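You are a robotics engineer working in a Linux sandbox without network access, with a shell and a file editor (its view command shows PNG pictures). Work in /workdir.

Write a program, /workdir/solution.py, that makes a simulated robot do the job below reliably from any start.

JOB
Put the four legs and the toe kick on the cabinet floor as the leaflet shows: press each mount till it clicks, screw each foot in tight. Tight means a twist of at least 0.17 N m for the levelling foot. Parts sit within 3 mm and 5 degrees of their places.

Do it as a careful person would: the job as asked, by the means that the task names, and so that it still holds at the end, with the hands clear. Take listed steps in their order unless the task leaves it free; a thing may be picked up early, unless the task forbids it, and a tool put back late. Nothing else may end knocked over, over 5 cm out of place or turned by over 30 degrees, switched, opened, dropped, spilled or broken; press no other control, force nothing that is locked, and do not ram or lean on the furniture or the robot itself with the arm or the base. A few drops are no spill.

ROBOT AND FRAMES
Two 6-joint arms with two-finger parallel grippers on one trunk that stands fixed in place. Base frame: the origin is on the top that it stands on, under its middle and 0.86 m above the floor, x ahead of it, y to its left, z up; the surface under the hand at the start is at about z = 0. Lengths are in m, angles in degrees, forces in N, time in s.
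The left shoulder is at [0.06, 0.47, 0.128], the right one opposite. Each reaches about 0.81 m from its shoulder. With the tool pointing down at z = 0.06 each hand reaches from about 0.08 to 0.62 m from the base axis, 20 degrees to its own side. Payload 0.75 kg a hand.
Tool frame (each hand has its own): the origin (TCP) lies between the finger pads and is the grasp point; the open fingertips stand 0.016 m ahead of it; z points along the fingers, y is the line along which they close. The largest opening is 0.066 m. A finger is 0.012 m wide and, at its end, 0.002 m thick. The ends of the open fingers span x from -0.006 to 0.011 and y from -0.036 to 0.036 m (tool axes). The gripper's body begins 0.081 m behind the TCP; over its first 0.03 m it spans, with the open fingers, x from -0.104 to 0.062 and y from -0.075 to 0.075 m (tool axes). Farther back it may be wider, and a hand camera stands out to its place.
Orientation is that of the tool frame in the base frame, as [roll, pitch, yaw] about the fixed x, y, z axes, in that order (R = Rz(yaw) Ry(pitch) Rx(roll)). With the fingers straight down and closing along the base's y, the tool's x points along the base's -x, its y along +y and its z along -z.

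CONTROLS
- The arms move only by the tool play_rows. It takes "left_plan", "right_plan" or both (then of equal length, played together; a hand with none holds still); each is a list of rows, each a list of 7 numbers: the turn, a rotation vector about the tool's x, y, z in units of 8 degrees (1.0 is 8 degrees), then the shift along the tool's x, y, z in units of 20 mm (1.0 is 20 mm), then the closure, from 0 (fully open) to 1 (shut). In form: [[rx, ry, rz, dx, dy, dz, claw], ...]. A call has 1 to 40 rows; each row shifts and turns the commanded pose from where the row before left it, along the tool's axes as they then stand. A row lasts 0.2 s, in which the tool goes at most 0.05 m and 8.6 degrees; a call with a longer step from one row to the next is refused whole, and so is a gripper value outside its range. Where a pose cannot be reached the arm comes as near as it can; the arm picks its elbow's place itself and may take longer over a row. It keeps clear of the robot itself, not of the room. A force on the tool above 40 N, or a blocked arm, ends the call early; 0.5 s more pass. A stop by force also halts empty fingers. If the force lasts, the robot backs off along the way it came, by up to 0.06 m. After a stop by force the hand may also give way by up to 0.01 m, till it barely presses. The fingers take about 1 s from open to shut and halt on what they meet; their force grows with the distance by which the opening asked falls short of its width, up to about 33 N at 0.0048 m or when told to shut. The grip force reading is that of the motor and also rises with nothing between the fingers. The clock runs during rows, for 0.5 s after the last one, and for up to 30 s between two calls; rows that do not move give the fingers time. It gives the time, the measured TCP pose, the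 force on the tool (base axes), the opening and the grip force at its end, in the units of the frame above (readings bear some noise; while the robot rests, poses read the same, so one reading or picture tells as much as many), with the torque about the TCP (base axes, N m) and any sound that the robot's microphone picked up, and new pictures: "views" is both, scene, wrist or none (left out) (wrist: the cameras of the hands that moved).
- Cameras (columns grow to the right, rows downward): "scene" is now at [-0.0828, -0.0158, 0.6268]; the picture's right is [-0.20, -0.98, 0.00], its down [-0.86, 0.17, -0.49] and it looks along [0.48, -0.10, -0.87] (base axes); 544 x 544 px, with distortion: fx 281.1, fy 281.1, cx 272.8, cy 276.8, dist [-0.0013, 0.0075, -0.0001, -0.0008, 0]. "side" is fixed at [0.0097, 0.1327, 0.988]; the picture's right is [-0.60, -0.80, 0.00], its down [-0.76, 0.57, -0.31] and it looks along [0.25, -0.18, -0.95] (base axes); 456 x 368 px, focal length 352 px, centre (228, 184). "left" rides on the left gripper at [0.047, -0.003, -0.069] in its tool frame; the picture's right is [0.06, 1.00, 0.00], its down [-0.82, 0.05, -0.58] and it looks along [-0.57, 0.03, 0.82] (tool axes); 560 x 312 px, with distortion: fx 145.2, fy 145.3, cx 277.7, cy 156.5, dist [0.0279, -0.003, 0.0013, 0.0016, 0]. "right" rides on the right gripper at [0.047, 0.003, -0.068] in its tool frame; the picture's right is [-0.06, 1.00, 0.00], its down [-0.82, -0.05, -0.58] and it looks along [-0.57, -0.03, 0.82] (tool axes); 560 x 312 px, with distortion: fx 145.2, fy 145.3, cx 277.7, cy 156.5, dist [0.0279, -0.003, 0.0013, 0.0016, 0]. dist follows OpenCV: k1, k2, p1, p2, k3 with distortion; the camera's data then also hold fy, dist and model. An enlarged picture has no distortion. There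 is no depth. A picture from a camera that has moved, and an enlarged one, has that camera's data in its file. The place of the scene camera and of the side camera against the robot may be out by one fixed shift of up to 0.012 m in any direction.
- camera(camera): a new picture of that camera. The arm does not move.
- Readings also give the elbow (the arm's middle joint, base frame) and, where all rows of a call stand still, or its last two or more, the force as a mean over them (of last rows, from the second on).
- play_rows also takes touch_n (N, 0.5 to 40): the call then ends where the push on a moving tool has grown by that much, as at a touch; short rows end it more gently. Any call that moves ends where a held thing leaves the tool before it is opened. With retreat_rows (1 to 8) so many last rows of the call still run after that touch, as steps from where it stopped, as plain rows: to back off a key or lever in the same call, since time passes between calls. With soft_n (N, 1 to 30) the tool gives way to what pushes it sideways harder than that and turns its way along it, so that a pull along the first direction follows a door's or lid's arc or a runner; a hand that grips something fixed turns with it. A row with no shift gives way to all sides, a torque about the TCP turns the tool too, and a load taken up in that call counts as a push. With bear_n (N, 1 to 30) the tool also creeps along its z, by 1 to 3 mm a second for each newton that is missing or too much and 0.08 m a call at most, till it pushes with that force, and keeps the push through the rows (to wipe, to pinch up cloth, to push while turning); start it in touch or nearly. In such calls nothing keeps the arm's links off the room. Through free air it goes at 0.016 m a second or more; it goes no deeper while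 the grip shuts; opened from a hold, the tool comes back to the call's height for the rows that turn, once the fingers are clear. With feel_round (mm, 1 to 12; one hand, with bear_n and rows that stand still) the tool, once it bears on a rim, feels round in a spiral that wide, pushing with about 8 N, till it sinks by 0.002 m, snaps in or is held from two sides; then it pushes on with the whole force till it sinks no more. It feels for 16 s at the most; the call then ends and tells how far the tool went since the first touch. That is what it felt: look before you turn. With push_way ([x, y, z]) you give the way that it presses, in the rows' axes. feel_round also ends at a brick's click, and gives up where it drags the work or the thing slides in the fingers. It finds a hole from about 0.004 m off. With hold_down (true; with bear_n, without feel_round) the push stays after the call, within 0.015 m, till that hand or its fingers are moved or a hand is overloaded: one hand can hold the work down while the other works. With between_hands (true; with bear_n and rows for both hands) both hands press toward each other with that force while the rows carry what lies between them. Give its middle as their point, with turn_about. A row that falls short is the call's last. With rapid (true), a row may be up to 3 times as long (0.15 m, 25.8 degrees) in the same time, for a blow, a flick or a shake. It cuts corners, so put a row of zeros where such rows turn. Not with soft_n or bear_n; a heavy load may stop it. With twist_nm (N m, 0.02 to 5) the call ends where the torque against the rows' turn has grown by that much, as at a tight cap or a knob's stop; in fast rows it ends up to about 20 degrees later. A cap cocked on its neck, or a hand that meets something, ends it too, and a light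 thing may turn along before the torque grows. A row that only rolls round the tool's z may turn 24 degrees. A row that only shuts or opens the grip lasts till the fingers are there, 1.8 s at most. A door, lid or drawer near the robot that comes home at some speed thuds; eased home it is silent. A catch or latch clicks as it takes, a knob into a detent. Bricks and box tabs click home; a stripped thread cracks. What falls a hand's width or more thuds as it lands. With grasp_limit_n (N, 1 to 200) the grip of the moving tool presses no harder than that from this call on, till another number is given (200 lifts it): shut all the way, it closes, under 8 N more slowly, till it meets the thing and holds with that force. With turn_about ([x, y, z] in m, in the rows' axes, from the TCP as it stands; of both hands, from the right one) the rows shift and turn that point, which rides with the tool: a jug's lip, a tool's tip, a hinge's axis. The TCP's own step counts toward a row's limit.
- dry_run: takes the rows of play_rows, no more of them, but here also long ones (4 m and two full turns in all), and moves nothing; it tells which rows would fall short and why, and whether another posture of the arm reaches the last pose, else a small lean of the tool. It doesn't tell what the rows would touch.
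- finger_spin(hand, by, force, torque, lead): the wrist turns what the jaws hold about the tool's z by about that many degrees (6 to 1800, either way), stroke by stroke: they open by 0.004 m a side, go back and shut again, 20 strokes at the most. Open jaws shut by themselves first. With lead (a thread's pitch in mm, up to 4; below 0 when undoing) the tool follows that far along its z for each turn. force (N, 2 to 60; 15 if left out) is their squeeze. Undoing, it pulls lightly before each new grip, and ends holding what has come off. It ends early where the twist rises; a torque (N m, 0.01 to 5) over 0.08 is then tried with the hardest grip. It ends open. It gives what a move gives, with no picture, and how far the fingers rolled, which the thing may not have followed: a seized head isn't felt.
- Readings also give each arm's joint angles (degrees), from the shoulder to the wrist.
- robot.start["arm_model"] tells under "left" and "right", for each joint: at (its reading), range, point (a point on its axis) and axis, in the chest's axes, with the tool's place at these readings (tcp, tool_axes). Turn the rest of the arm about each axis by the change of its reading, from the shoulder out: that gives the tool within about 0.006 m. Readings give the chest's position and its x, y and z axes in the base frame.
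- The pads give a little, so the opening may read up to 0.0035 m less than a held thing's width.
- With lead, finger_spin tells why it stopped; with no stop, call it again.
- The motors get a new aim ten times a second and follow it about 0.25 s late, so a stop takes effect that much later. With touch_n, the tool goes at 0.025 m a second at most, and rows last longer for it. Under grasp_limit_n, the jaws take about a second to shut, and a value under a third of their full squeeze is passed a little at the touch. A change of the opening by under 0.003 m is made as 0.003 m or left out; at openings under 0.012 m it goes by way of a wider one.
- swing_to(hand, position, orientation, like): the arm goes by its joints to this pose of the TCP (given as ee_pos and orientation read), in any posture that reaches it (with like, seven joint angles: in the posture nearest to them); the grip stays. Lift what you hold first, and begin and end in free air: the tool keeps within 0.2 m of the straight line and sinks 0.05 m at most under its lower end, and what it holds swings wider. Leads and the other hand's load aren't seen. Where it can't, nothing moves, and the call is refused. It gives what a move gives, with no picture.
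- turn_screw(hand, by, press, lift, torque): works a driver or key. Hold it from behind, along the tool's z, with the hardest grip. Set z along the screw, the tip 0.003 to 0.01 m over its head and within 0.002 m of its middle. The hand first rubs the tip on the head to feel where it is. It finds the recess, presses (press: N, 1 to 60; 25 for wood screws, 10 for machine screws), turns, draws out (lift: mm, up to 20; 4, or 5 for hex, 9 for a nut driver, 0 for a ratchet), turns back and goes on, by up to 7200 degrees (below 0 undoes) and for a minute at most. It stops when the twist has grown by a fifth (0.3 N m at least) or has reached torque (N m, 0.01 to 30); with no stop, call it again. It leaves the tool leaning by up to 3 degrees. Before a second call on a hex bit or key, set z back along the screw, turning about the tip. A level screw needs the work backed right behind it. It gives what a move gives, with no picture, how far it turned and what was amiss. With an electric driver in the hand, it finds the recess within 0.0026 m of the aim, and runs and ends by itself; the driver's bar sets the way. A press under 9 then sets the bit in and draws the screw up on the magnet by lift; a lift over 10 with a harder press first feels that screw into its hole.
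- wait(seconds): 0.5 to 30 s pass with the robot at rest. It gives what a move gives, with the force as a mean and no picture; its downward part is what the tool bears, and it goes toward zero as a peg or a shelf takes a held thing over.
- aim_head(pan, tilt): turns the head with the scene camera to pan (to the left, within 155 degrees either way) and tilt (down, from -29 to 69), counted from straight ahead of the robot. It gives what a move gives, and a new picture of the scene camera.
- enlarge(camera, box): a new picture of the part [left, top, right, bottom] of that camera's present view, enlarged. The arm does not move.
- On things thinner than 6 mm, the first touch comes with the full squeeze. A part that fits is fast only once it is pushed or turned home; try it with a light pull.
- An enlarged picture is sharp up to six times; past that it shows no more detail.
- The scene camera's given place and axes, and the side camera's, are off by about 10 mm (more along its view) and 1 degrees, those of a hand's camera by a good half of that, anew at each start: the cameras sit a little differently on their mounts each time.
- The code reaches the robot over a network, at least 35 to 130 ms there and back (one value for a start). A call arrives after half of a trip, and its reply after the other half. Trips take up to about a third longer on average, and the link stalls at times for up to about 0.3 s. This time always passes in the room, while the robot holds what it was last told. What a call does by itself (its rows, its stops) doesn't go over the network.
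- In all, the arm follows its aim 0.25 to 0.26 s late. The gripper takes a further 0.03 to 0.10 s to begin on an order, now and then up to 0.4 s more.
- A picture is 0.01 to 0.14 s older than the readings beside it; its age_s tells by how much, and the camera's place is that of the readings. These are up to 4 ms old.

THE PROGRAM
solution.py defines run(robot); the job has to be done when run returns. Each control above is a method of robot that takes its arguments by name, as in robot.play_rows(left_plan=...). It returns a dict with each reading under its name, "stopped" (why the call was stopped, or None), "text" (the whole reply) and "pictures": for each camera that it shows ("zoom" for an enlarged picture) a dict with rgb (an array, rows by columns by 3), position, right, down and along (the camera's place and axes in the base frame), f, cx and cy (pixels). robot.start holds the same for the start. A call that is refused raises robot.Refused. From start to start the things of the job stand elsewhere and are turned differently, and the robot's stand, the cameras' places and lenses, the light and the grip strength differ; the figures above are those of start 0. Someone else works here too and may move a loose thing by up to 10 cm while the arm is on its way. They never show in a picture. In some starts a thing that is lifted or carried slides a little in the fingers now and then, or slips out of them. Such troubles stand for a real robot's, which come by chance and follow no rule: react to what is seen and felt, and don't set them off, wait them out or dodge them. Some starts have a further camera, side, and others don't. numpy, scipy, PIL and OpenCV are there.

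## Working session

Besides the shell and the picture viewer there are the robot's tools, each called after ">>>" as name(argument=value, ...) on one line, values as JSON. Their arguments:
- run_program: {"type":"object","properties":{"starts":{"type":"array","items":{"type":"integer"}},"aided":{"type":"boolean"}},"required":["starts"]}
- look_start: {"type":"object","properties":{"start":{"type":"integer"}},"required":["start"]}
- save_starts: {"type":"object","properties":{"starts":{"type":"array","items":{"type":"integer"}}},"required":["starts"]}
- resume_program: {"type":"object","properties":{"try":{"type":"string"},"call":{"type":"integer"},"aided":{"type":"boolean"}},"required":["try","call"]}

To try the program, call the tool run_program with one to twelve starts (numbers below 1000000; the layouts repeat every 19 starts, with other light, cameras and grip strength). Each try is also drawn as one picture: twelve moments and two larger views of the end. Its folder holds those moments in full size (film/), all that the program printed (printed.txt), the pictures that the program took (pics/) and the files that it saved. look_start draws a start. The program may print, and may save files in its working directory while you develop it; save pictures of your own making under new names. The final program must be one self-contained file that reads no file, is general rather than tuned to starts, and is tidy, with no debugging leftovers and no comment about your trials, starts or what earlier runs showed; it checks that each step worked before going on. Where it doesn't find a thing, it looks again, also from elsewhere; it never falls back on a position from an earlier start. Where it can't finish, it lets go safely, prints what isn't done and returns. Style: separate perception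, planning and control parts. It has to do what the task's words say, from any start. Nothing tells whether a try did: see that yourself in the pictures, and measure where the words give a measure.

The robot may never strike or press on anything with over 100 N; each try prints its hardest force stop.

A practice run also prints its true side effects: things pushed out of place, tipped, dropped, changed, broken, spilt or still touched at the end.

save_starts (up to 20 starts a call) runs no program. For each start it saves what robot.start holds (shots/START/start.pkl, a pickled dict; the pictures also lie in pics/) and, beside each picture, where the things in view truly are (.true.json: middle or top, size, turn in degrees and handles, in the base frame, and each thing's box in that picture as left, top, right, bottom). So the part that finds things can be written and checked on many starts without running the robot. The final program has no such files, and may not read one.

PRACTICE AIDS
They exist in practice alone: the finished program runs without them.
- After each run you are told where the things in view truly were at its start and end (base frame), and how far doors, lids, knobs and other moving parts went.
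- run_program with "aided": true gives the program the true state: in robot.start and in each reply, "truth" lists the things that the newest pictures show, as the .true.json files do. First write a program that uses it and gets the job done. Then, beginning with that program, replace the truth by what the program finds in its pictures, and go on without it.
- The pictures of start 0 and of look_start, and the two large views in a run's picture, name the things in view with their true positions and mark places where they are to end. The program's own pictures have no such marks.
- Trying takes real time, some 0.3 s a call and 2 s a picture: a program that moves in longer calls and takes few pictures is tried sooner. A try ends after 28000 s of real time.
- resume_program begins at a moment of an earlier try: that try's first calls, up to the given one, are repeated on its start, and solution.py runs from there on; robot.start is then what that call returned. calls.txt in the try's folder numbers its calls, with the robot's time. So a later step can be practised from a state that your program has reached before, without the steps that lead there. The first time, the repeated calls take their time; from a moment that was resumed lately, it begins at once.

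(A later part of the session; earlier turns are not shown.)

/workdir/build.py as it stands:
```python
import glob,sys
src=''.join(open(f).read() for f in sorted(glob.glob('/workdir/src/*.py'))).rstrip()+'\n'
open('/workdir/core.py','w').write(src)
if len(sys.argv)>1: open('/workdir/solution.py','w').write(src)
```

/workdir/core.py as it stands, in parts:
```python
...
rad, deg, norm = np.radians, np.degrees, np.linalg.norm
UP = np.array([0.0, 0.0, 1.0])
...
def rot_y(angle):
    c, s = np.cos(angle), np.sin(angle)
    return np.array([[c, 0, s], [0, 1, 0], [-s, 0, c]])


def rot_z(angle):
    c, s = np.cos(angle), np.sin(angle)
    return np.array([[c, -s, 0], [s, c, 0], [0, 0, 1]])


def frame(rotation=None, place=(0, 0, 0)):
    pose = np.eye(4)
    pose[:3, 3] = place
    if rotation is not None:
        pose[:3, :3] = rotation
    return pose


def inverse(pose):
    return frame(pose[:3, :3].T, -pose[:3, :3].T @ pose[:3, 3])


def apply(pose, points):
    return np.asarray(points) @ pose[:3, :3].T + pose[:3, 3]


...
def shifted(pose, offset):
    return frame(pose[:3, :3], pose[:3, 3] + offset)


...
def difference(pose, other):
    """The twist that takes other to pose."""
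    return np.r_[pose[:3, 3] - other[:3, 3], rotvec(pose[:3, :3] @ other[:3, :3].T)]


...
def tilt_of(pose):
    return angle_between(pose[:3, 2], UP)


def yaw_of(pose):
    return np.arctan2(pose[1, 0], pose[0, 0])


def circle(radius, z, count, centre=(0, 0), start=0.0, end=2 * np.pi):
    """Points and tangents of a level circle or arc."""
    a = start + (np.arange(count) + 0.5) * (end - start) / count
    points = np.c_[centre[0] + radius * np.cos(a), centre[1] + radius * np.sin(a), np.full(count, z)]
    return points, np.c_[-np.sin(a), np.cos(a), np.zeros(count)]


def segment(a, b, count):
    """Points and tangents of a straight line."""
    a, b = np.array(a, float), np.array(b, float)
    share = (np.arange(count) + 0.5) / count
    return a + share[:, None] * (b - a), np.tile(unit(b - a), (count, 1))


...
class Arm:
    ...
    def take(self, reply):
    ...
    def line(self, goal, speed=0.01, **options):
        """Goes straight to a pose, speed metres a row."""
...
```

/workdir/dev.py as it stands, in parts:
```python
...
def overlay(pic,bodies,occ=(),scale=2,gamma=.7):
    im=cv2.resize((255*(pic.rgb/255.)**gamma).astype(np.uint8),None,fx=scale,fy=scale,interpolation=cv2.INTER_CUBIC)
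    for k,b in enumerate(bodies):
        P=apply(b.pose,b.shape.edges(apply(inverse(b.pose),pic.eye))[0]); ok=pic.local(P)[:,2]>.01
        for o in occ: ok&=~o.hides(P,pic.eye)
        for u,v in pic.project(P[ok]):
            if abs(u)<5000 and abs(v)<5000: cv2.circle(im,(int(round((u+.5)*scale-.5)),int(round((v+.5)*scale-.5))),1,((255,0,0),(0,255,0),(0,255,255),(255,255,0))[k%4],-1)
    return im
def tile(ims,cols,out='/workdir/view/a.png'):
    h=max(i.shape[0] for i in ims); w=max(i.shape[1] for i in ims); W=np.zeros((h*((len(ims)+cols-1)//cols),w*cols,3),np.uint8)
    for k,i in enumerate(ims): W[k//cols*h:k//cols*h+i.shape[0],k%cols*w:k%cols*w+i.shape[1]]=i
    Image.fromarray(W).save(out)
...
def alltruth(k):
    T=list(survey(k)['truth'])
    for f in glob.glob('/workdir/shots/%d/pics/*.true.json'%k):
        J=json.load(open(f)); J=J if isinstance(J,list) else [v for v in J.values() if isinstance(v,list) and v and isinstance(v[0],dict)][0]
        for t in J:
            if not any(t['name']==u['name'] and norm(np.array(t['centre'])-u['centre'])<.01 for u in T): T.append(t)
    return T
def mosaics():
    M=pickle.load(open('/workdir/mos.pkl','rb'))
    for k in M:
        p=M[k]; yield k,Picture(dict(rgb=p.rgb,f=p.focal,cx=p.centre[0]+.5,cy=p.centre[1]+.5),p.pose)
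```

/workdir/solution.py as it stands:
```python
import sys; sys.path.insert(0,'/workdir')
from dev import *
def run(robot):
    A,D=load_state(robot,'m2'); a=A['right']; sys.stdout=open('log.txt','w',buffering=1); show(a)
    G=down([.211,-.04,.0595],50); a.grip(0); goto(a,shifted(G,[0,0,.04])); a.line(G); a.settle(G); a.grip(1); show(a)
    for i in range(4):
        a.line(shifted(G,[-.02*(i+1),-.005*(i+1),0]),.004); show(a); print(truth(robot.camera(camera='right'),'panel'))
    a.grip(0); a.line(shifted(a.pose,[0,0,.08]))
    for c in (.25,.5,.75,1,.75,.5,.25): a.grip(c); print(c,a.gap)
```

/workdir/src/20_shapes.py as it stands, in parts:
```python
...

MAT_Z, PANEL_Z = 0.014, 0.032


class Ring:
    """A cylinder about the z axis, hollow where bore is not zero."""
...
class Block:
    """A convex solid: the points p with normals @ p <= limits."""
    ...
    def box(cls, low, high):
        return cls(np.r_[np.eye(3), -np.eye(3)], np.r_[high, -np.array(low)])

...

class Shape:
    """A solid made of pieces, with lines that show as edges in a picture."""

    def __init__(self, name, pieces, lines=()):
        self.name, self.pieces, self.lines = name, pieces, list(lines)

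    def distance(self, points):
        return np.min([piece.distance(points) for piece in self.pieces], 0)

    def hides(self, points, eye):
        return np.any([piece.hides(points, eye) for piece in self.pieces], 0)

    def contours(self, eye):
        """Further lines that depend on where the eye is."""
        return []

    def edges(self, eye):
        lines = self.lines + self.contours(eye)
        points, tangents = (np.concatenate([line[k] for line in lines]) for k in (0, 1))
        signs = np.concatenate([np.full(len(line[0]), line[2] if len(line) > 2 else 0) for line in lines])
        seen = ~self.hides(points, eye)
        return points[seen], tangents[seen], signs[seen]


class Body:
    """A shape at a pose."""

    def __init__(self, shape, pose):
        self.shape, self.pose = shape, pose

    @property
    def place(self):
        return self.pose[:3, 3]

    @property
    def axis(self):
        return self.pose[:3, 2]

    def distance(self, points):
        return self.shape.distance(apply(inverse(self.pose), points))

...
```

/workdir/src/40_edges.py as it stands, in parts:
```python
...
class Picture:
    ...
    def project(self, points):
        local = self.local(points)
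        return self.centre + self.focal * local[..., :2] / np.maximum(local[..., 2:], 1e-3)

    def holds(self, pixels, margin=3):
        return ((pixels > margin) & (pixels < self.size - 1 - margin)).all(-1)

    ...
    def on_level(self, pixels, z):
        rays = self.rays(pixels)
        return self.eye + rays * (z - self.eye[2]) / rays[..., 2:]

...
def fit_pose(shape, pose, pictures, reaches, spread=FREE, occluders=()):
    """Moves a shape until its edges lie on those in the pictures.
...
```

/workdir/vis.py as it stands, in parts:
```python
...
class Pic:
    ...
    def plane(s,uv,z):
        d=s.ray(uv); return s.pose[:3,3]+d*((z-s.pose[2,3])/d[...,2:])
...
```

```bash
cd /workdir; export OMP_NUM_THREADS=1; python - <<'E'
s=open('src/20_shapes.py').read()
head=s[:s.index('class Shape:')]
new='''class Shape:
    """A solid made of pieces, with lines that show as edges and coloured spots on its skin."""

    def __init__(self, name, pieces, lines=(), skin=None):
        self.name, self.pieces, self.lines, self.skin = name, pieces, list(lines), skin or {}
        self.points = np.concatenate([line[0] for line in self.lines] + list(self.skin.values()) + [np.empty((0, 3))])

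    def distance(self, points):
        return np.min([piece.distance(points) for piece in self.pieces], 0)

    def hides(self, points, eye):
        return np.any([piece.hides(points, eye) for piece in self.pieces], 0)

    def contours(self, eye):
        """Further lines that depend on where the eye is."""
        return []

    def edges(self, eye):
        lines = self.lines + self.contours(eye)
        points, tangents = (np.concatenate([line[k] for line in lines]) for k in (0, 1))
        signs = np.concatenate([np.full(len(line[0]), line[2] if len(line) > 2 else 0) for line in lines])
        seen = ~self.hides(points, eye)
        return points[seen], tangents[seen], signs[seen]

    def spots(self, eye):
        """The spots of the skin that the eye sees, and their colours."""
        points = np.concatenate(list(self.skin.values()))
        colours = np.concatenate([np.full(len(spots), colour) for colour, spots in self.skin.items()])
        seen = ~self.hides(points, eye)
        return points[seen], colours[seen]


class Body:
    """A shape at a pose."""

    def __init__(self, shape, pose):
        self.shape, self.pose = shape, pose

    @property
    def place(self):
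        return self.pose[:3, 3]

    @property
    def axis(self):
        return self.pose[:3, 2]

    @property
    def points(self):
        return apply(self.pose, self.shape.points)

    def distance(self, points):
        return self.shape.distance(apply(inverse(self.pose), points))

    def hides(self, points, eye):
        back = inverse(self.pose)
        return self.shape.hides(apply(back, points), apply(back, eye))


def outline(half_x, half_y, z, count, centre=(0, 0)):
    """The four sides of a level rectangle, anticlockwise from the one at +y."""
    corners = np.c_[centre + np.array([[1, 1], [-1, 1], [-1, -1], [1, -1]]) * [half_x, half_y], np.full(4, z)]
    return [segment(a, b, count) for a, b in zip(corners, np.roll(corners, -1, 0))]


def rings(*sizes):
    """Points on level circles, given as radius and height."""
    return np.concatenate([circle(r, z, int(4 + 500 * r), start=100 * z, end=100 * z + 2 * np.pi)[0] for r, z in sizes])


def lattice(xs, ys, zs):
    return np.stack(np.meshgrid(xs, ys, zs, indexing='ij'), -1).reshape(-1, 3)


class Panel(Shape):
    """The cabinet floor: origin in the middle of its top, y toward the blue stripe."""

    HALF = np.array([0.14, 0.12])
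    STRIPE = (0.094, 0.110)
    HOLES = np.array([[0.1, 0.045, 0], [-0.1, 0.045, 0], [0.1, -0.08, 0], [-0.1, -0.08, 0]])

    def __init__(self):
        lines = [(*segment([0.135, self.STRIPE[1], 0], [-0.135, self.STRIPE[1], 0], 30), 1),
                 (*segment([-0.135, self.STRIPE[0], 0], [0.135, self.STRIPE[0], 0], 30), 1)]
        lines += [(*circle(0.008, 0, 20, hole[:2]), 1) for hole in self.HOLES]
        super().__init__('panel', [Block.box([*-self.HALF, -0.018], [*self.HALF, 0])], lines)
        self.sides = outline(*self.HALF, 0, 40)

    def contours(self, eye):
        """The outline of the top; a long side that faces the eye is as white as the top."""
        return [(points, tangents, -1) for k, (points, tangents) in enumerate(self.sides)
                if k % 2 or (eye - points[0]) @ np.cross(tangents[0], UP) < 0]

    def plan(self, x, y):
        """What speaks for each colour at these places of the panel's plane."""
        beyond = np.maximum(abs(x) - self.HALF[0], abs(y) - self.HALF[1])
        stripe = (beyond < 0) & (y > self.STRIPE[0]) & (y < self.STRIPE[1])
        return {WHITE: 1.0 * (beyond < 0) - stripe - (beyond > 0) * (beyond < 0.03), BLUE: 3.0 * stripe}


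class Board(Shape):
    """The kit board: origin in the middle of its mat, x toward the leaflet."""

    HALF = np.array([0.17, 0.3])
    RIM = 0.006
    HOLDERS = ((-0.132, 0.197, 0.012), (-0.078, 0.258, 0.012), (0.084, 0.197, 0.022), (0.138, 0.258, 0.022))

    def __init__(self):
        x, y = self.HALF
        pieces = [Block.box([-x, -y, -MAT_Z], [x, y, 0])]
        lines = [(*side, 1) for side in outline(x - 0.003, y - self.RIM, 0, 50)]
        for side in (-1, 1):
            middle = side * (y - self.RIM / 2)
            pieces.append(Block.box([-x, middle - self.RIM / 2, 0], [x, middle + self.RIM / 2, 0.022]))
            for along, across, height in self.HOLDERS:
                place = np.array([along, side * across, 0])
                pieces.append(Block.box(place - [0.017, 0.017, 0], place + [0.017, 0.017, height]))
                lines += outline(0.017, 0.017, height, 5, place[:2])
        super().__init__('board', pieces, lines)

    def plan(self, x, y):
        beyond = np.maximum(abs(x) - self.HALF[0], abs(y) - self.HALF[1])
        return {MAT: 1.0 * (beyond < 0) - (beyond > 0) * (beyond < 0.03), WOOD: -0.5 * (beyond < -0.01)}


class Kick(Shape):
    """The toe kick: origin at half height between the clips' middles, y toward its board."""

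    FACE, BACK, half = 0.031, 0.043, 0.04
    CLIP = (0.0025, 0.0165)

    def __init__(self):
        face, back, top = self.FACE, self.BACK, self.half
        pieces, lines, dark = [Block.box([-0.14, face, -top], [0.14, back, top])], [], []
        for y in (face, back):
            lines += [segment([-0.138, y, z], [0.138, y, z], 36) for z in (-top, top)]
            lines += [segment([x, y, -0.038], [x, y, 0.038], 10) for x in (-0.14, 0.14)]
        lines += [segment([x, face, top], [x, back, top], 4) for x in (-0.14, 0.14)]
        for x in (-0.1, 0.1):
            pieces += [Ring(0.0192, *self.CLIP, 0.0156, (x, 0)),
                       Block.box([x - 0.007, 0.018, self.CLIP[0]], [x + 0.007, face, self.CLIP[1]]),
                       Block.box([x - 0.018, face - 0.0035, -0.002], [x + 0.018, face, 0.021])]
            lines += [circle(r, z, 20, (x, 0), -0.7, np.pi + 0.7) for r in (0.0156, 0.0192) for z in self.CLIP]
            lines += [segment([x - 0.016, y, z], [x + 0.016, y, z], 8) for y, z in ((face, 0.021), (face - 0.0035, -0.002))]
            lines += [segment([x + u, face - 0.002, 0], [x + u, face - 0.002, 0.019], 6) for u in (-0.018, 0.018)]
            dark.append(lattice(x + np.array([-0.012, 0, 0.012]), [face - 0.0035], [0.004, 0.018]))
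        white = lattice(np.r_[-0.13, np.linspace(-0.06, 0.06, 5), 0.13], [face, back], [-0.025, 0, 0.032])
        super().__init__('toe kick', pieces, lines, {WHITE: white, DARK: np.concatenate(dark)})


class Turned(Shape):
    """A round part, with its origin in its middle and z up as it is to be fitted."""

    def __init__(self, name, pieces, rims, skin):
        super().__init__(name, pieces, [circle(r, z, int(12 + 1600 * r)) for r, z in rims], skin)
        self.half = max(piece.high for piece in pieces)

    def contours(self, eye):
        lines, facing, away = [], np.arctan2(eye[1], eye[0]), norm(eye[:2])
        for piece in self.pieces:
            if away > 1.05 * piece.radius:
                for turn in (-1, 1):
                    a = facing + turn * np.arccos(piece.radius / away)
                    x, y = piece.radius * np.cos(a), piece.radius * np.sin(a)
                    count = int(2 + 400 * (piece.high - piece.low))
                    lines.append(segment([x, y, piece.low + 0.001], [x, y, piece.high - 0.001], count))
        return lines


PANEL, BOARD, KICK = Panel(), Board(), Kick()
MOUNT = Turned('mount',
               [Ring(0.0075, -0.0195, -0.009), Ring(0.028, -0.0088, -0.0038), Ring(0.02, -0.0038, 0.0188, 0.0151)],
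               [(0.0075, -0.0195), (0.028, -0.0088), (0.028, -0.0038), (0.02, 0.0188), (0.0151, 0.0173)],
               {GREY: rings((0.024, -0.0038), (0.024, -0.0088), (0.014, -0.0088), (0.02, 0.002), (0.02, 0.012),
                            (0.0175, 0.0188), (0.0075, -0.014))})
TUBE = Turned('tube', [Ring(0.0148, -0.0393, 0.0393, 0.0098)],
              [(0.0148, -0.0393), (0.0148, 0.0393), (0.0098, 0.038), (0.0098, -0.038)],
              {DARK: rings(*((0.0148, z) for z in np.linspace(-0.034, 0.034, 6)), (0.012, 0.0393), (0.012, -0.0393))})
FOOT = Turned('foot', [Ring(0.009, -0.016, 0.002), Ring(0.0252, 0.002, 0.0147)],
              [(0.009, -0.016), (0.0252, 0.002), (0.0252, 0.0147), (0.0211, 0.016)],
              {DARK: rings((0.0252, 0.008), (0.0232, 0.0147), (0.02, 0.002), (0.013, 0.002), (0.009, -0.008)),
               DISC: rings((0.017, 0.016), (0.009, 0.016))})
LEAFLET = Shape('leaflet', [Block([[-1, 0, 0.727], [0, 1, 0], [0, -1, 0], [0, 0, 1], [1, 0, 0]],
                                  [-0.205, 0.25, 0.25, 0.255, 0.42])])
ROOM = Shape('table and mast', [Block([UP], [0]), Ring(0.045, 0, 0.02, centre=(0.03, 0)),
                                Ring(0.022, 0, 0.15, centre=(0.02, 0)), Ring(0.035, 0.15, 0.7, centre=(-0.01, 0))])


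'''
head=head.replace("MAT_Z, PANEL_Z = 0.014, 0.032\n","MAT_Z, PANEL_Z = 0.014, 0.032\nWHITE, BLUE, MAT, WOOD, DARK, GREY, DISC = range(7)\n")
open('src/20_shapes.py','w').write(head+new)
E
cat > src/50_finding.py <<'E'
# ----------------------------------------------------------------------------
# Perception: finding things in a view of the whole table
# ----------------------------------------------------------------------------

# Middle and spread of log brightness, log red/green and log blue/green, measured against white.
PALETTE = {WHITE: ((-0.08, 0.0, 0.0), (0.17, 0.04, 0.045)),
           BLUE: ((-0.9, -0.47, 0.58), (0.4, 0.15, 0.15)),
           MAT: ((-1.15, -0.11, -0.04), (0.22, 0.05, 0.04)),
           WOOD: ((-0.6, 0.15, -0.32), (0.4, 0.07, 0.1)),
           DARK: ((-2.05, -0.05, 0.05), (0.33, 0.12, 0.12)),
           GREY: ((-0.9, -0.08, 0.075), (0.33, 0.05, 0.04)),
           DISC: ((-0.52, -0.04, 0.03), (0.16, 0.04, 0.04))}
WORK_AREA = np.array([[0.04, -0.5], [0.68, 0.5]])
DIRECTIONS = 8


def attitudes(shape):
    """Ways in which a shape may be turned, spread evenly."""
    if shape is KICK:
        return [rot_z(a) for a in rad(np.arange(0, 360, 5))]
    step, steepest = (15, 90) if shape is TUBE else (22.5, 180)
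    return [rot_z(a) @ rot_y(tilt) for tilt in rad(np.arange(0, steepest + 1, step))
            for a in np.linspace(0, 2 * np.pi, max(1, round(360 / step * np.sin(tilt))), endpoint=False)]


class Overview:
    """A picture of the table, halved in size and sorted into colours and edge directions."""

    def __init__(self, picture):
        self.picture = picture
        small = picture.smooth[::2, ::2]
        self.size = np.array(small.shape[1::-1])
        near = picture.project(lattice(np.arange(0.1, 0.5, 0.005), np.arange(-0.3, 0.3, 0.005), [PANEL_Z]))
        samples = picture.colours(near[picture.holds(near)][None])[0]
        white = np.median(samples[samples.min(1) >= np.percentile(samples.min(1), 85)], 0)
        logs = np.log((small + 4) / (white + 4))
        traits = np.dstack([logs.mean(2), logs[..., 0] - logs[..., 1], logs[..., 2] - logs[..., 1]])
        odds = np.array([np.exp(-0.5 * (((traits - np.float32(middle)) / np.float32(spread)) ** 2).sum(2))
                         for middle, spread in PALETTE.values()])
        self.colours = odds / (odds.sum(0) + 0.003)
        self.colours[GREY] = self.colours[DISC] = self.colours[GREY] + self.colours[DISC]
        slopes = [cv2.Sobel(np.sqrt(small / white), cv2.CV_32F, *order) / 8 for order in ((1, 0), (0, 1))]
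        strongest = (slopes[0] ** 2 + slopes[1] ** 2).argmax(2)[..., None]
        across, down = (np.take_along_axis(slope, strongest, 2)[..., 0] for slope in slopes)
        strength, angle = np.minimum(np.hypot(across, down) / 0.025, 1), np.arctan2(down, across)
        edges = [cv2.blur(cv2.dilate(strength * np.cos(angle - k * np.pi / DIRECTIONS) ** 8, np.ones((3, 3))), (3, 3))
                 for k in range(DIRECTIONS)]
        self.maps = np.concatenate([self.colours, np.array(edges, np.float32)])

    def pixels(self, points):
        return self.picture.project(points) / 2

    def look_up(self, layers, pixels):
        at = np.clip(np.rint(pixels).astype(int), 0, self.size - 1)
        return self.maps[layers, at[..., 1], at[..., 0]]

    def flat_thing(self, shape, z, yaws):
        """The level pose at which the shape's plan best matches the colours."""
        cell = 0.005
        xs, ys = (np.arange(low - 0.1, high + 0.1, cell) for low, high in WORK_AREA.T)
        pixels = self.pixels(lattice(xs, ys, [z])).reshape(len(xs), len(ys), 2)
        span = np.arange(-70, 71) * cell
        offsets = lattice(span, span, [0]).reshape(len(span), len(span), 3)
        best = (-np.inf, None)
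        for yaw in yaws:
            local = offsets @ rot_z(yaw)
            score = sum(cv2.filter2D(self.look_up(colour, pixels), -1, weight, borderType=cv2.BORDER_CONSTANT)
                        for colour, weight in shape.plan(local[..., 0], local[..., 1]).items())
            i, j = np.unravel_index(score.argmax(), score.shape)
            if score[i, j] > best[0]:
                best = score[i, j], frame(rot_z(yaw), [xs[i], ys[j], z])
        return best[1]

    def guesses(self, shape, count):
        """Rough poses at which the shape's colours and edges show, a few for each promising place."""
        height = MAT_Z + 0.8 * shape.half
        pixels = lattice(np.arange(0, self.size[0], 2), np.arange(0, self.size[1], 2), [0])[:, :2].astype(int)
        places = self.picture.on_level(2 * pixels, height)
        likely = cv2.blur(sum(self.colours[colour] for colour in shape.skin), (17, 17))[pixels[:, 1], pixels[:, 0]]
        keep = ((places[:, :2] > WORK_AREA[0]) & (places[:, :2] < WORK_AREA[1])).all(1)
        keep &= (likely > 0.4) | (shape is KICK)
        pixels, places = pixels[keep], places[keep]
        turns = attitudes(shape)
        scores = np.zeros((len(pixels), len(turns)), np.float32)
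        cells = (places[:, :2] // 0.12) @ [1, 100]
        for cell in np.unique(cells):
            here = cells == cell
            for k, turn in enumerate(turns):
                scores[here, k] = self.match(shape, frame(turn, places[here].mean(0)), pixels[here])
        found = []
        for _ in range(count if len(scores) else 0):
            spot = scores.max(1).argmax()
            near = np.flatnonzero(norm(places - places[spot], axis=1) < 0.018)
            for k in np.argsort(-scores[near].max(0))[:3]:
                found.append(frame(turns[k], places[near[scores[near, k].argmax()]]))
            scores[near] = 0
        return found

    def match(self, shape, pose, pixels):
        """How well the shape, looking as it does at this pose, matches at each of the pixels."""
        eye, middle = apply(inverse(pose), self.picture.eye), self.pixels(pose[:3, 3])
        points, tangents = (values[::2] for values in shape.edges(eye)[:2])
        lines = self.pixels(apply(pose, points))
        along = self.pixels(apply(pose, points + 1e-4 * tangents)) - lines
        directions = np.rint(np.arctan2(along[:, 0], -along[:, 1]) * DIRECTIONS / np.pi).astype(int) % DIRECTIONS
        spots, colours = shape.spots(eye)
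        stride = np.array([1, self.size[0]])

        def mean(layers, at):
            offsets = layers * self.size.prod() + np.rint(at - middle).astype(int) @ stride
            return self.maps.take((pixels @ stride)[:, None] + offsets, mode='clip').mean(1)

        return mean(len(PALETTE) + directions, lines) * mean(colours, self.pixels(apply(pose, spots)))

    def colour_share(self, body, occluders):
        """The share of the body's skin that shows the right colour, and the share that is in sight."""
        spots, colours = body.shape.spots(apply(inverse(body.pose), self.picture.eye))
        spots = apply(body.pose, spots)
        seen = ~np.any([other.hides(spots, self.picture.eye) for other in occluders] + [np.zeros(len(spots))], 0)
        right = self.look_up(colours, self.pixels(spots))
        shares = [right[seen & (colours == colour)] for colour in body.shape.skin]
        return min([share.mean() for share in shares if len(share) > 3], default=0), seen.mean()


def resting(shape, pose, eye, grounds):
    """The pose, moved along the line of sight until the shape rests on the highest ground under it."""
    ray = pose[:3, 3] - eye
    for ground in grounds:
        points = apply(pose, shape.points)
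        lowest = points[points[:, 2].argmin()]
        shift = ray * (ground.place[2] - lowest[2]) / ray[2]
        if ground.shape.pieces[0].distance(apply(inverse(ground.pose), lowest + shift)) < 0.002:
            break
    return shifted(pose, shift)


def overlap(body, other):
    """Whether two bodies take up the same room."""
    return (norm(body.place - other.place) < 0.024 or (other.distance(body.points) < -0.001).mean() > 0.12
            or (body.distance(other.points) < -0.001).mean() > 0.12)


def find_parts(overview, wanted, grounds, known):
    """Finds loose things, up to the wanted number of each shape; the surest come first."""
    picture, spread = overview.picture, np.r_[0.02, 0.02, 0.002, 0.3, 0.3, 0.3]

    def judged(body, occluders, reaches):
        pose, share, _ = fit_pose(body.shape, body.pose, [picture], reaches, spread, occluders)
        body = Body(body.shape, resting(body.shape, pose, picture.eye, grounds))
        colour, in_sight = overview.colour_share(body, occluders)
        return share * colour * in_sight ** 0.3, body

    rated = [judged(Body(shape, resting(shape, pose, picture.eye, grounds)), known, (0.006, 0.004, 0.0025, 0.0015))
             for shape, count in wanted.items() if count for pose in overview.guesses(shape, 2 * count + 4)]
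    found = []
    while rated:
        quality, best = max(rated, key=lambda pair: pair[0])
        if quality < 0.25:
            break
        rated = [pair for pair in rated if pair[1] is not best]
        if sum(body.shape is best.shape for body in found) < wanted[best.shape] and not any(
                overlap(best, other) for other in known + found):
            best.quality = quality
            found.append(best)
            rated = [judged(body, known + found, (0.003, 0.0015)) if best.hides(body.points, picture.eye).any()
                     else (quality, body) for quality, body in rated if not overlap(body, best)]
    return found


E
python build.py; cat > t8.py <<'E'
from dev import *
import time,sys
ks=[int(x) for x in sys.argv[1:]] or range(19); ims=[]
for k,p in mosaics():
    if k not in ks: continue
    T=alltruth(k); t0=time.time(); O=Overview(p)
    G=O.flat_thing(PANEL,PANEL_Z,rad(np.arange(0,360,3)))
    F,sh,n=fit_pose(PANEL,G,[p],(.02,.012,.006,.003,.0015,.001),np.r_[[.03]*3,[.04]*3])
    t=[t for t in T if 'panel' in t['name']][0]; Tp=frame(rot_z(rad(t['yaw'])),np.r_[t['centre'][:2],.032]); e=difference(F,Tp); p.pose=Tp@inverse(F)@p.pose
    G=O.flat_thing(BOARD,MAT_Z,rad(np.arange(-30,31,2)))
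    B,bs,n=fit_pose(BOARD,G,[p],(.012,.006,.003,.002),np.r_[.02,.02,.0003,.001,.001,.05],[Body(PANEL,Tp)])
    b=[t for t in T if 'board' in t['name']][0]
    print(k,'panel %.2f'%sh,e[:3]*1000//1,'%.1f'%deg(e[5]),'board %.2f'%bs,(B[:2,3]-b['centre'][:2])*1000,'%.1f'%(deg(yaw_of(B))-90-b['yaw']),'t %.1f'%(time.time()-t0),end=' ')
    grounds=[Body(PANEL,Tp),Body(BOARD,B),Body(ROOM,np.eye(4))]
    found=find_parts(O,{KICK:1,MOUNT:4,TUBE:4,FOOT:4},grounds,[]); print('t %.1f'%(time.time()-t0),len(found),'minq %.2f'%min(f.quality for f in found))
    for f in found:
        c=f.place if f.shape is not KICK else apply(f.pose,[0,.0145,0])
        t=min([t for t in T if f.shape.name in t['name']],key=lambda t:norm(c-t['centre'])); d=(c-t['centre'])*1000; dt=tilt_of(f.pose)-t['tilt']
        if f.shape is TUBE: dt=min(tilt_of(f.pose),180-tilt_of(f.pose))-min(t['tilt'],180-t['tilt'])
        if norm(d)>7 or abs(dt)>8 or f.quality<.5: print('    ',f.shape.name,'q %.2f'%f.quality,t['centre'],t['tilt'],d.round(),'dtilt %.0f'%dt)
    ims.append(overlay(p,found+grounds[:2],scale=1,gamma=.8))
if len(ims)<3: tile([i[:800,150:1800] for i in ims],1)
E
python t8.py 9 10
```

```text
9 panel 0.98 [-8. -5. 16.] -0.6 board 0.51 [-1.27 -0.7 ] 0.2 t 1.9 t 26.4 13 minq 0.33
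     tube q 0.59 [0.584, 0.24, 0.042] 41 [-14.  -3.  10.] dtilt 7
     foot q 0.45 [0.436, 0.248, 0.031] 5 [-370.  249.   -3.] dtilt 129
     toe kick q 0.33 [0.512, 0.06, 0.054] 0 [-172.  400.  -12.] dtilt 3
10 panel 0.97 [3. 0. 0.] -0.2 board 0.55 [-1.74 -2.45] -0.3 t 1.8 t 30.6 13 minq 0.29
     tube q 0.60 [0.219, -0.21, 0.054] 0 [  6.  -5. -15.] dtilt 1
     foot q 0.45 [0.469, 0.257, 0.032] 0 [-394.  223.   -5.] dtilt 141
     foot q 0.29 [0.523, -0.198, 0.032] 0 [ 2. -3. -1.] dtilt 6
```

View /workdir/view/a.png

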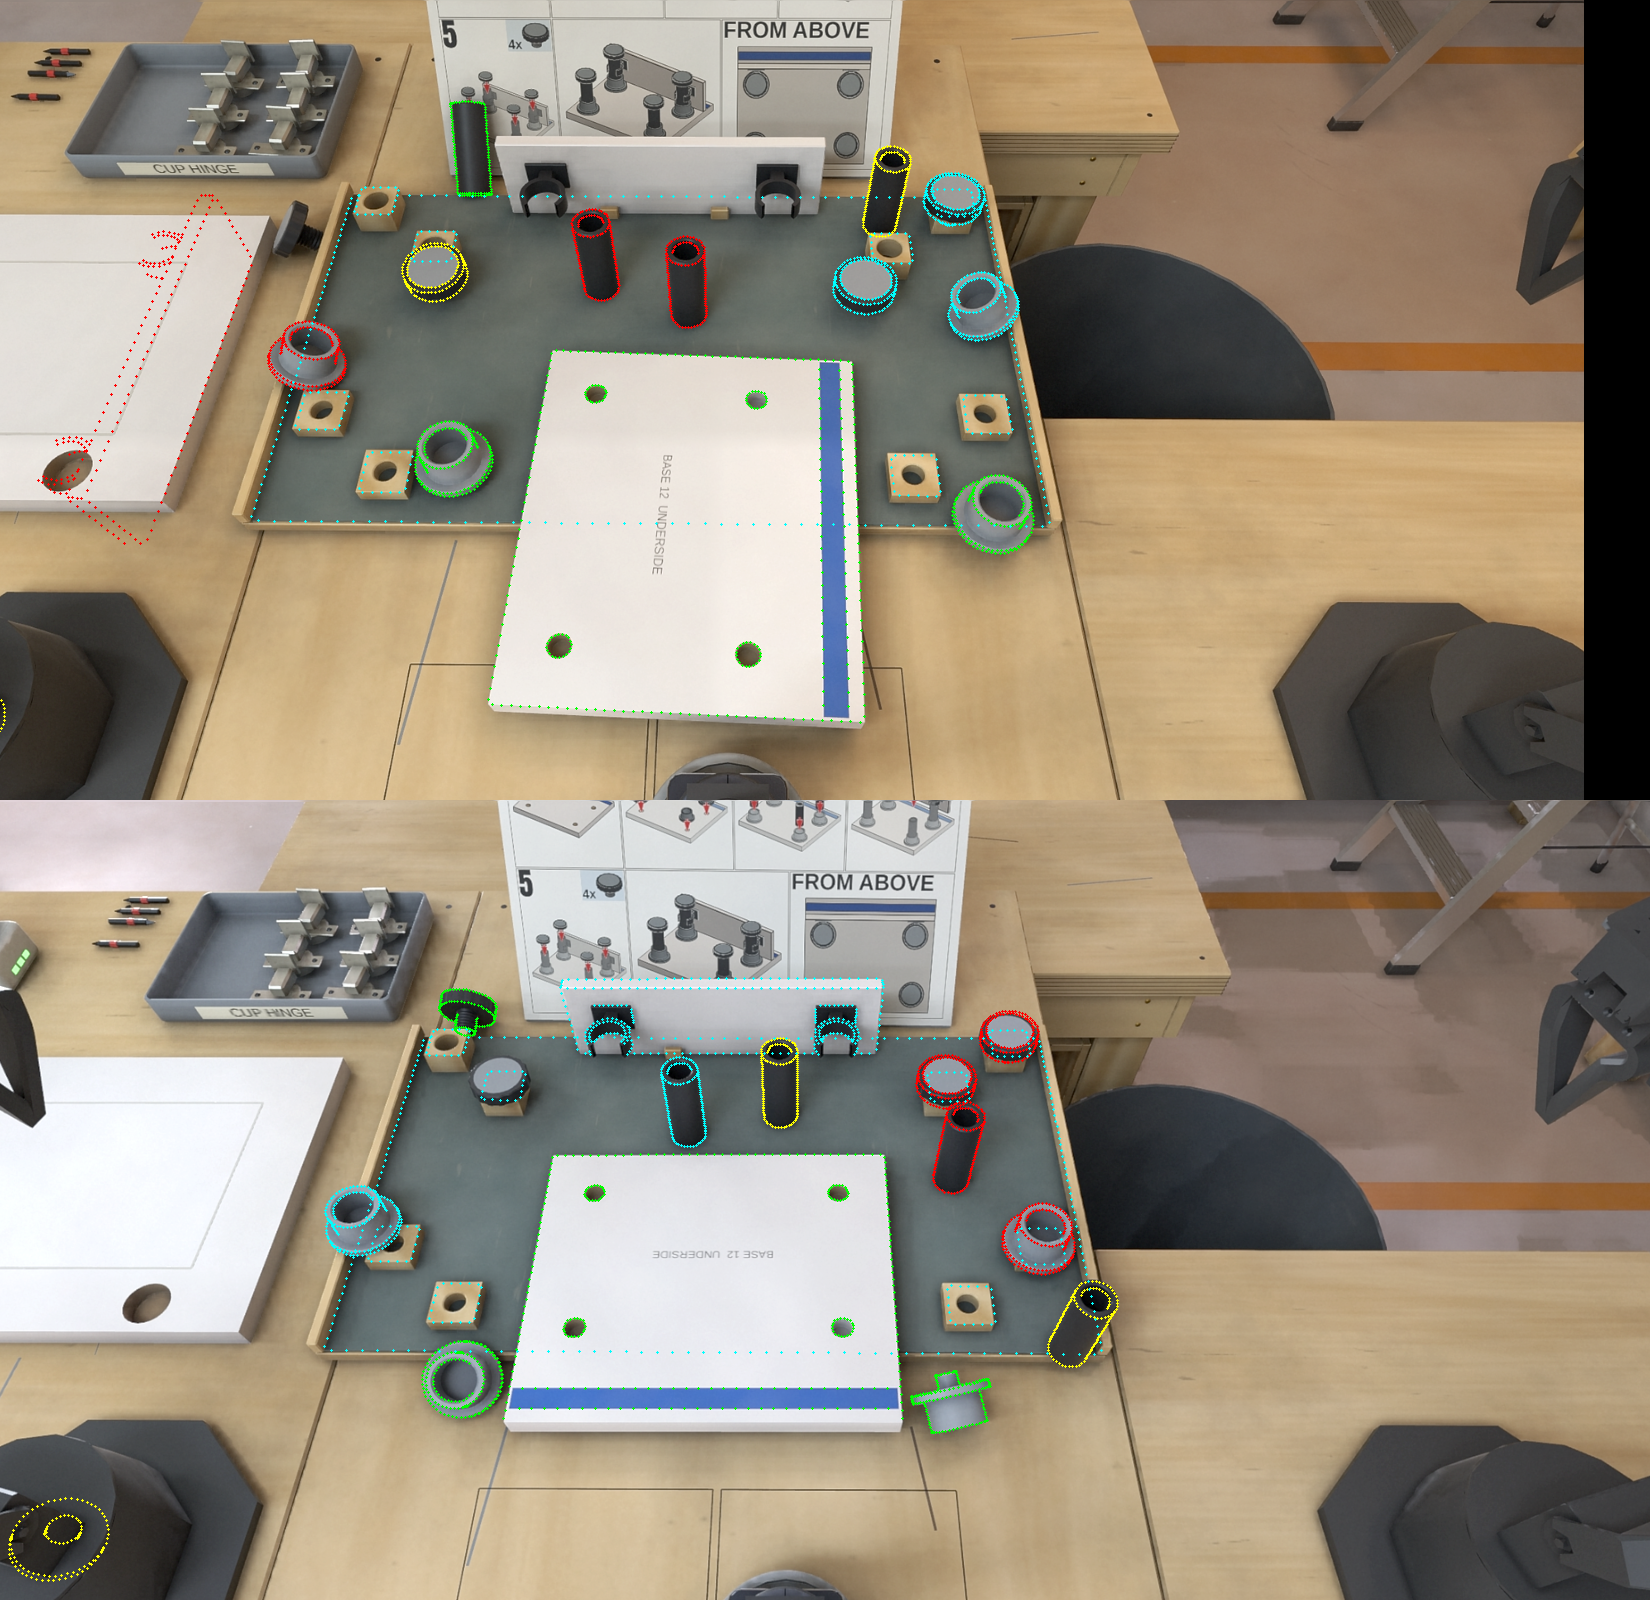

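```bash
cd /workdir && ls && wc -l src/*.py dev.py
```

```text
__pycache__
build.py
cal1.py
cal1.txt
cal2.py
cal3.py
cal4.py
cal_0.pkl
cal_11.pkl
cal_4.pkl
core.py
dev.py
lib.py
look1.py
look2.py
lst.py
mont.py
mos.pkl
pics
runs
servo.pkl
shots
solution.py
src
srv.py
srv2.py
srv3.py
st_cal11.pkl
st_f1.pkl
st_f2.pkl
st_h0.pkl
st_h1.pkl
st_k0.pkl
st_m1.pkl
st_m2.pkl
st_t1.pkl
start0
survey.py
t1.py
t2.py
t3.py
t4.py
t5.py
t6.py
t7.py
t8.py
v1.py
v2.py
v3.py
view
vis.py
  100 src/10_geometry.py
  241 src/20_shapes.py
   78 src/30_kinematics.py
  141 src/40_edges.py
  169 src/50_finding.py
  145 src/70_arm.py
   94 dev.py
  968 total
```

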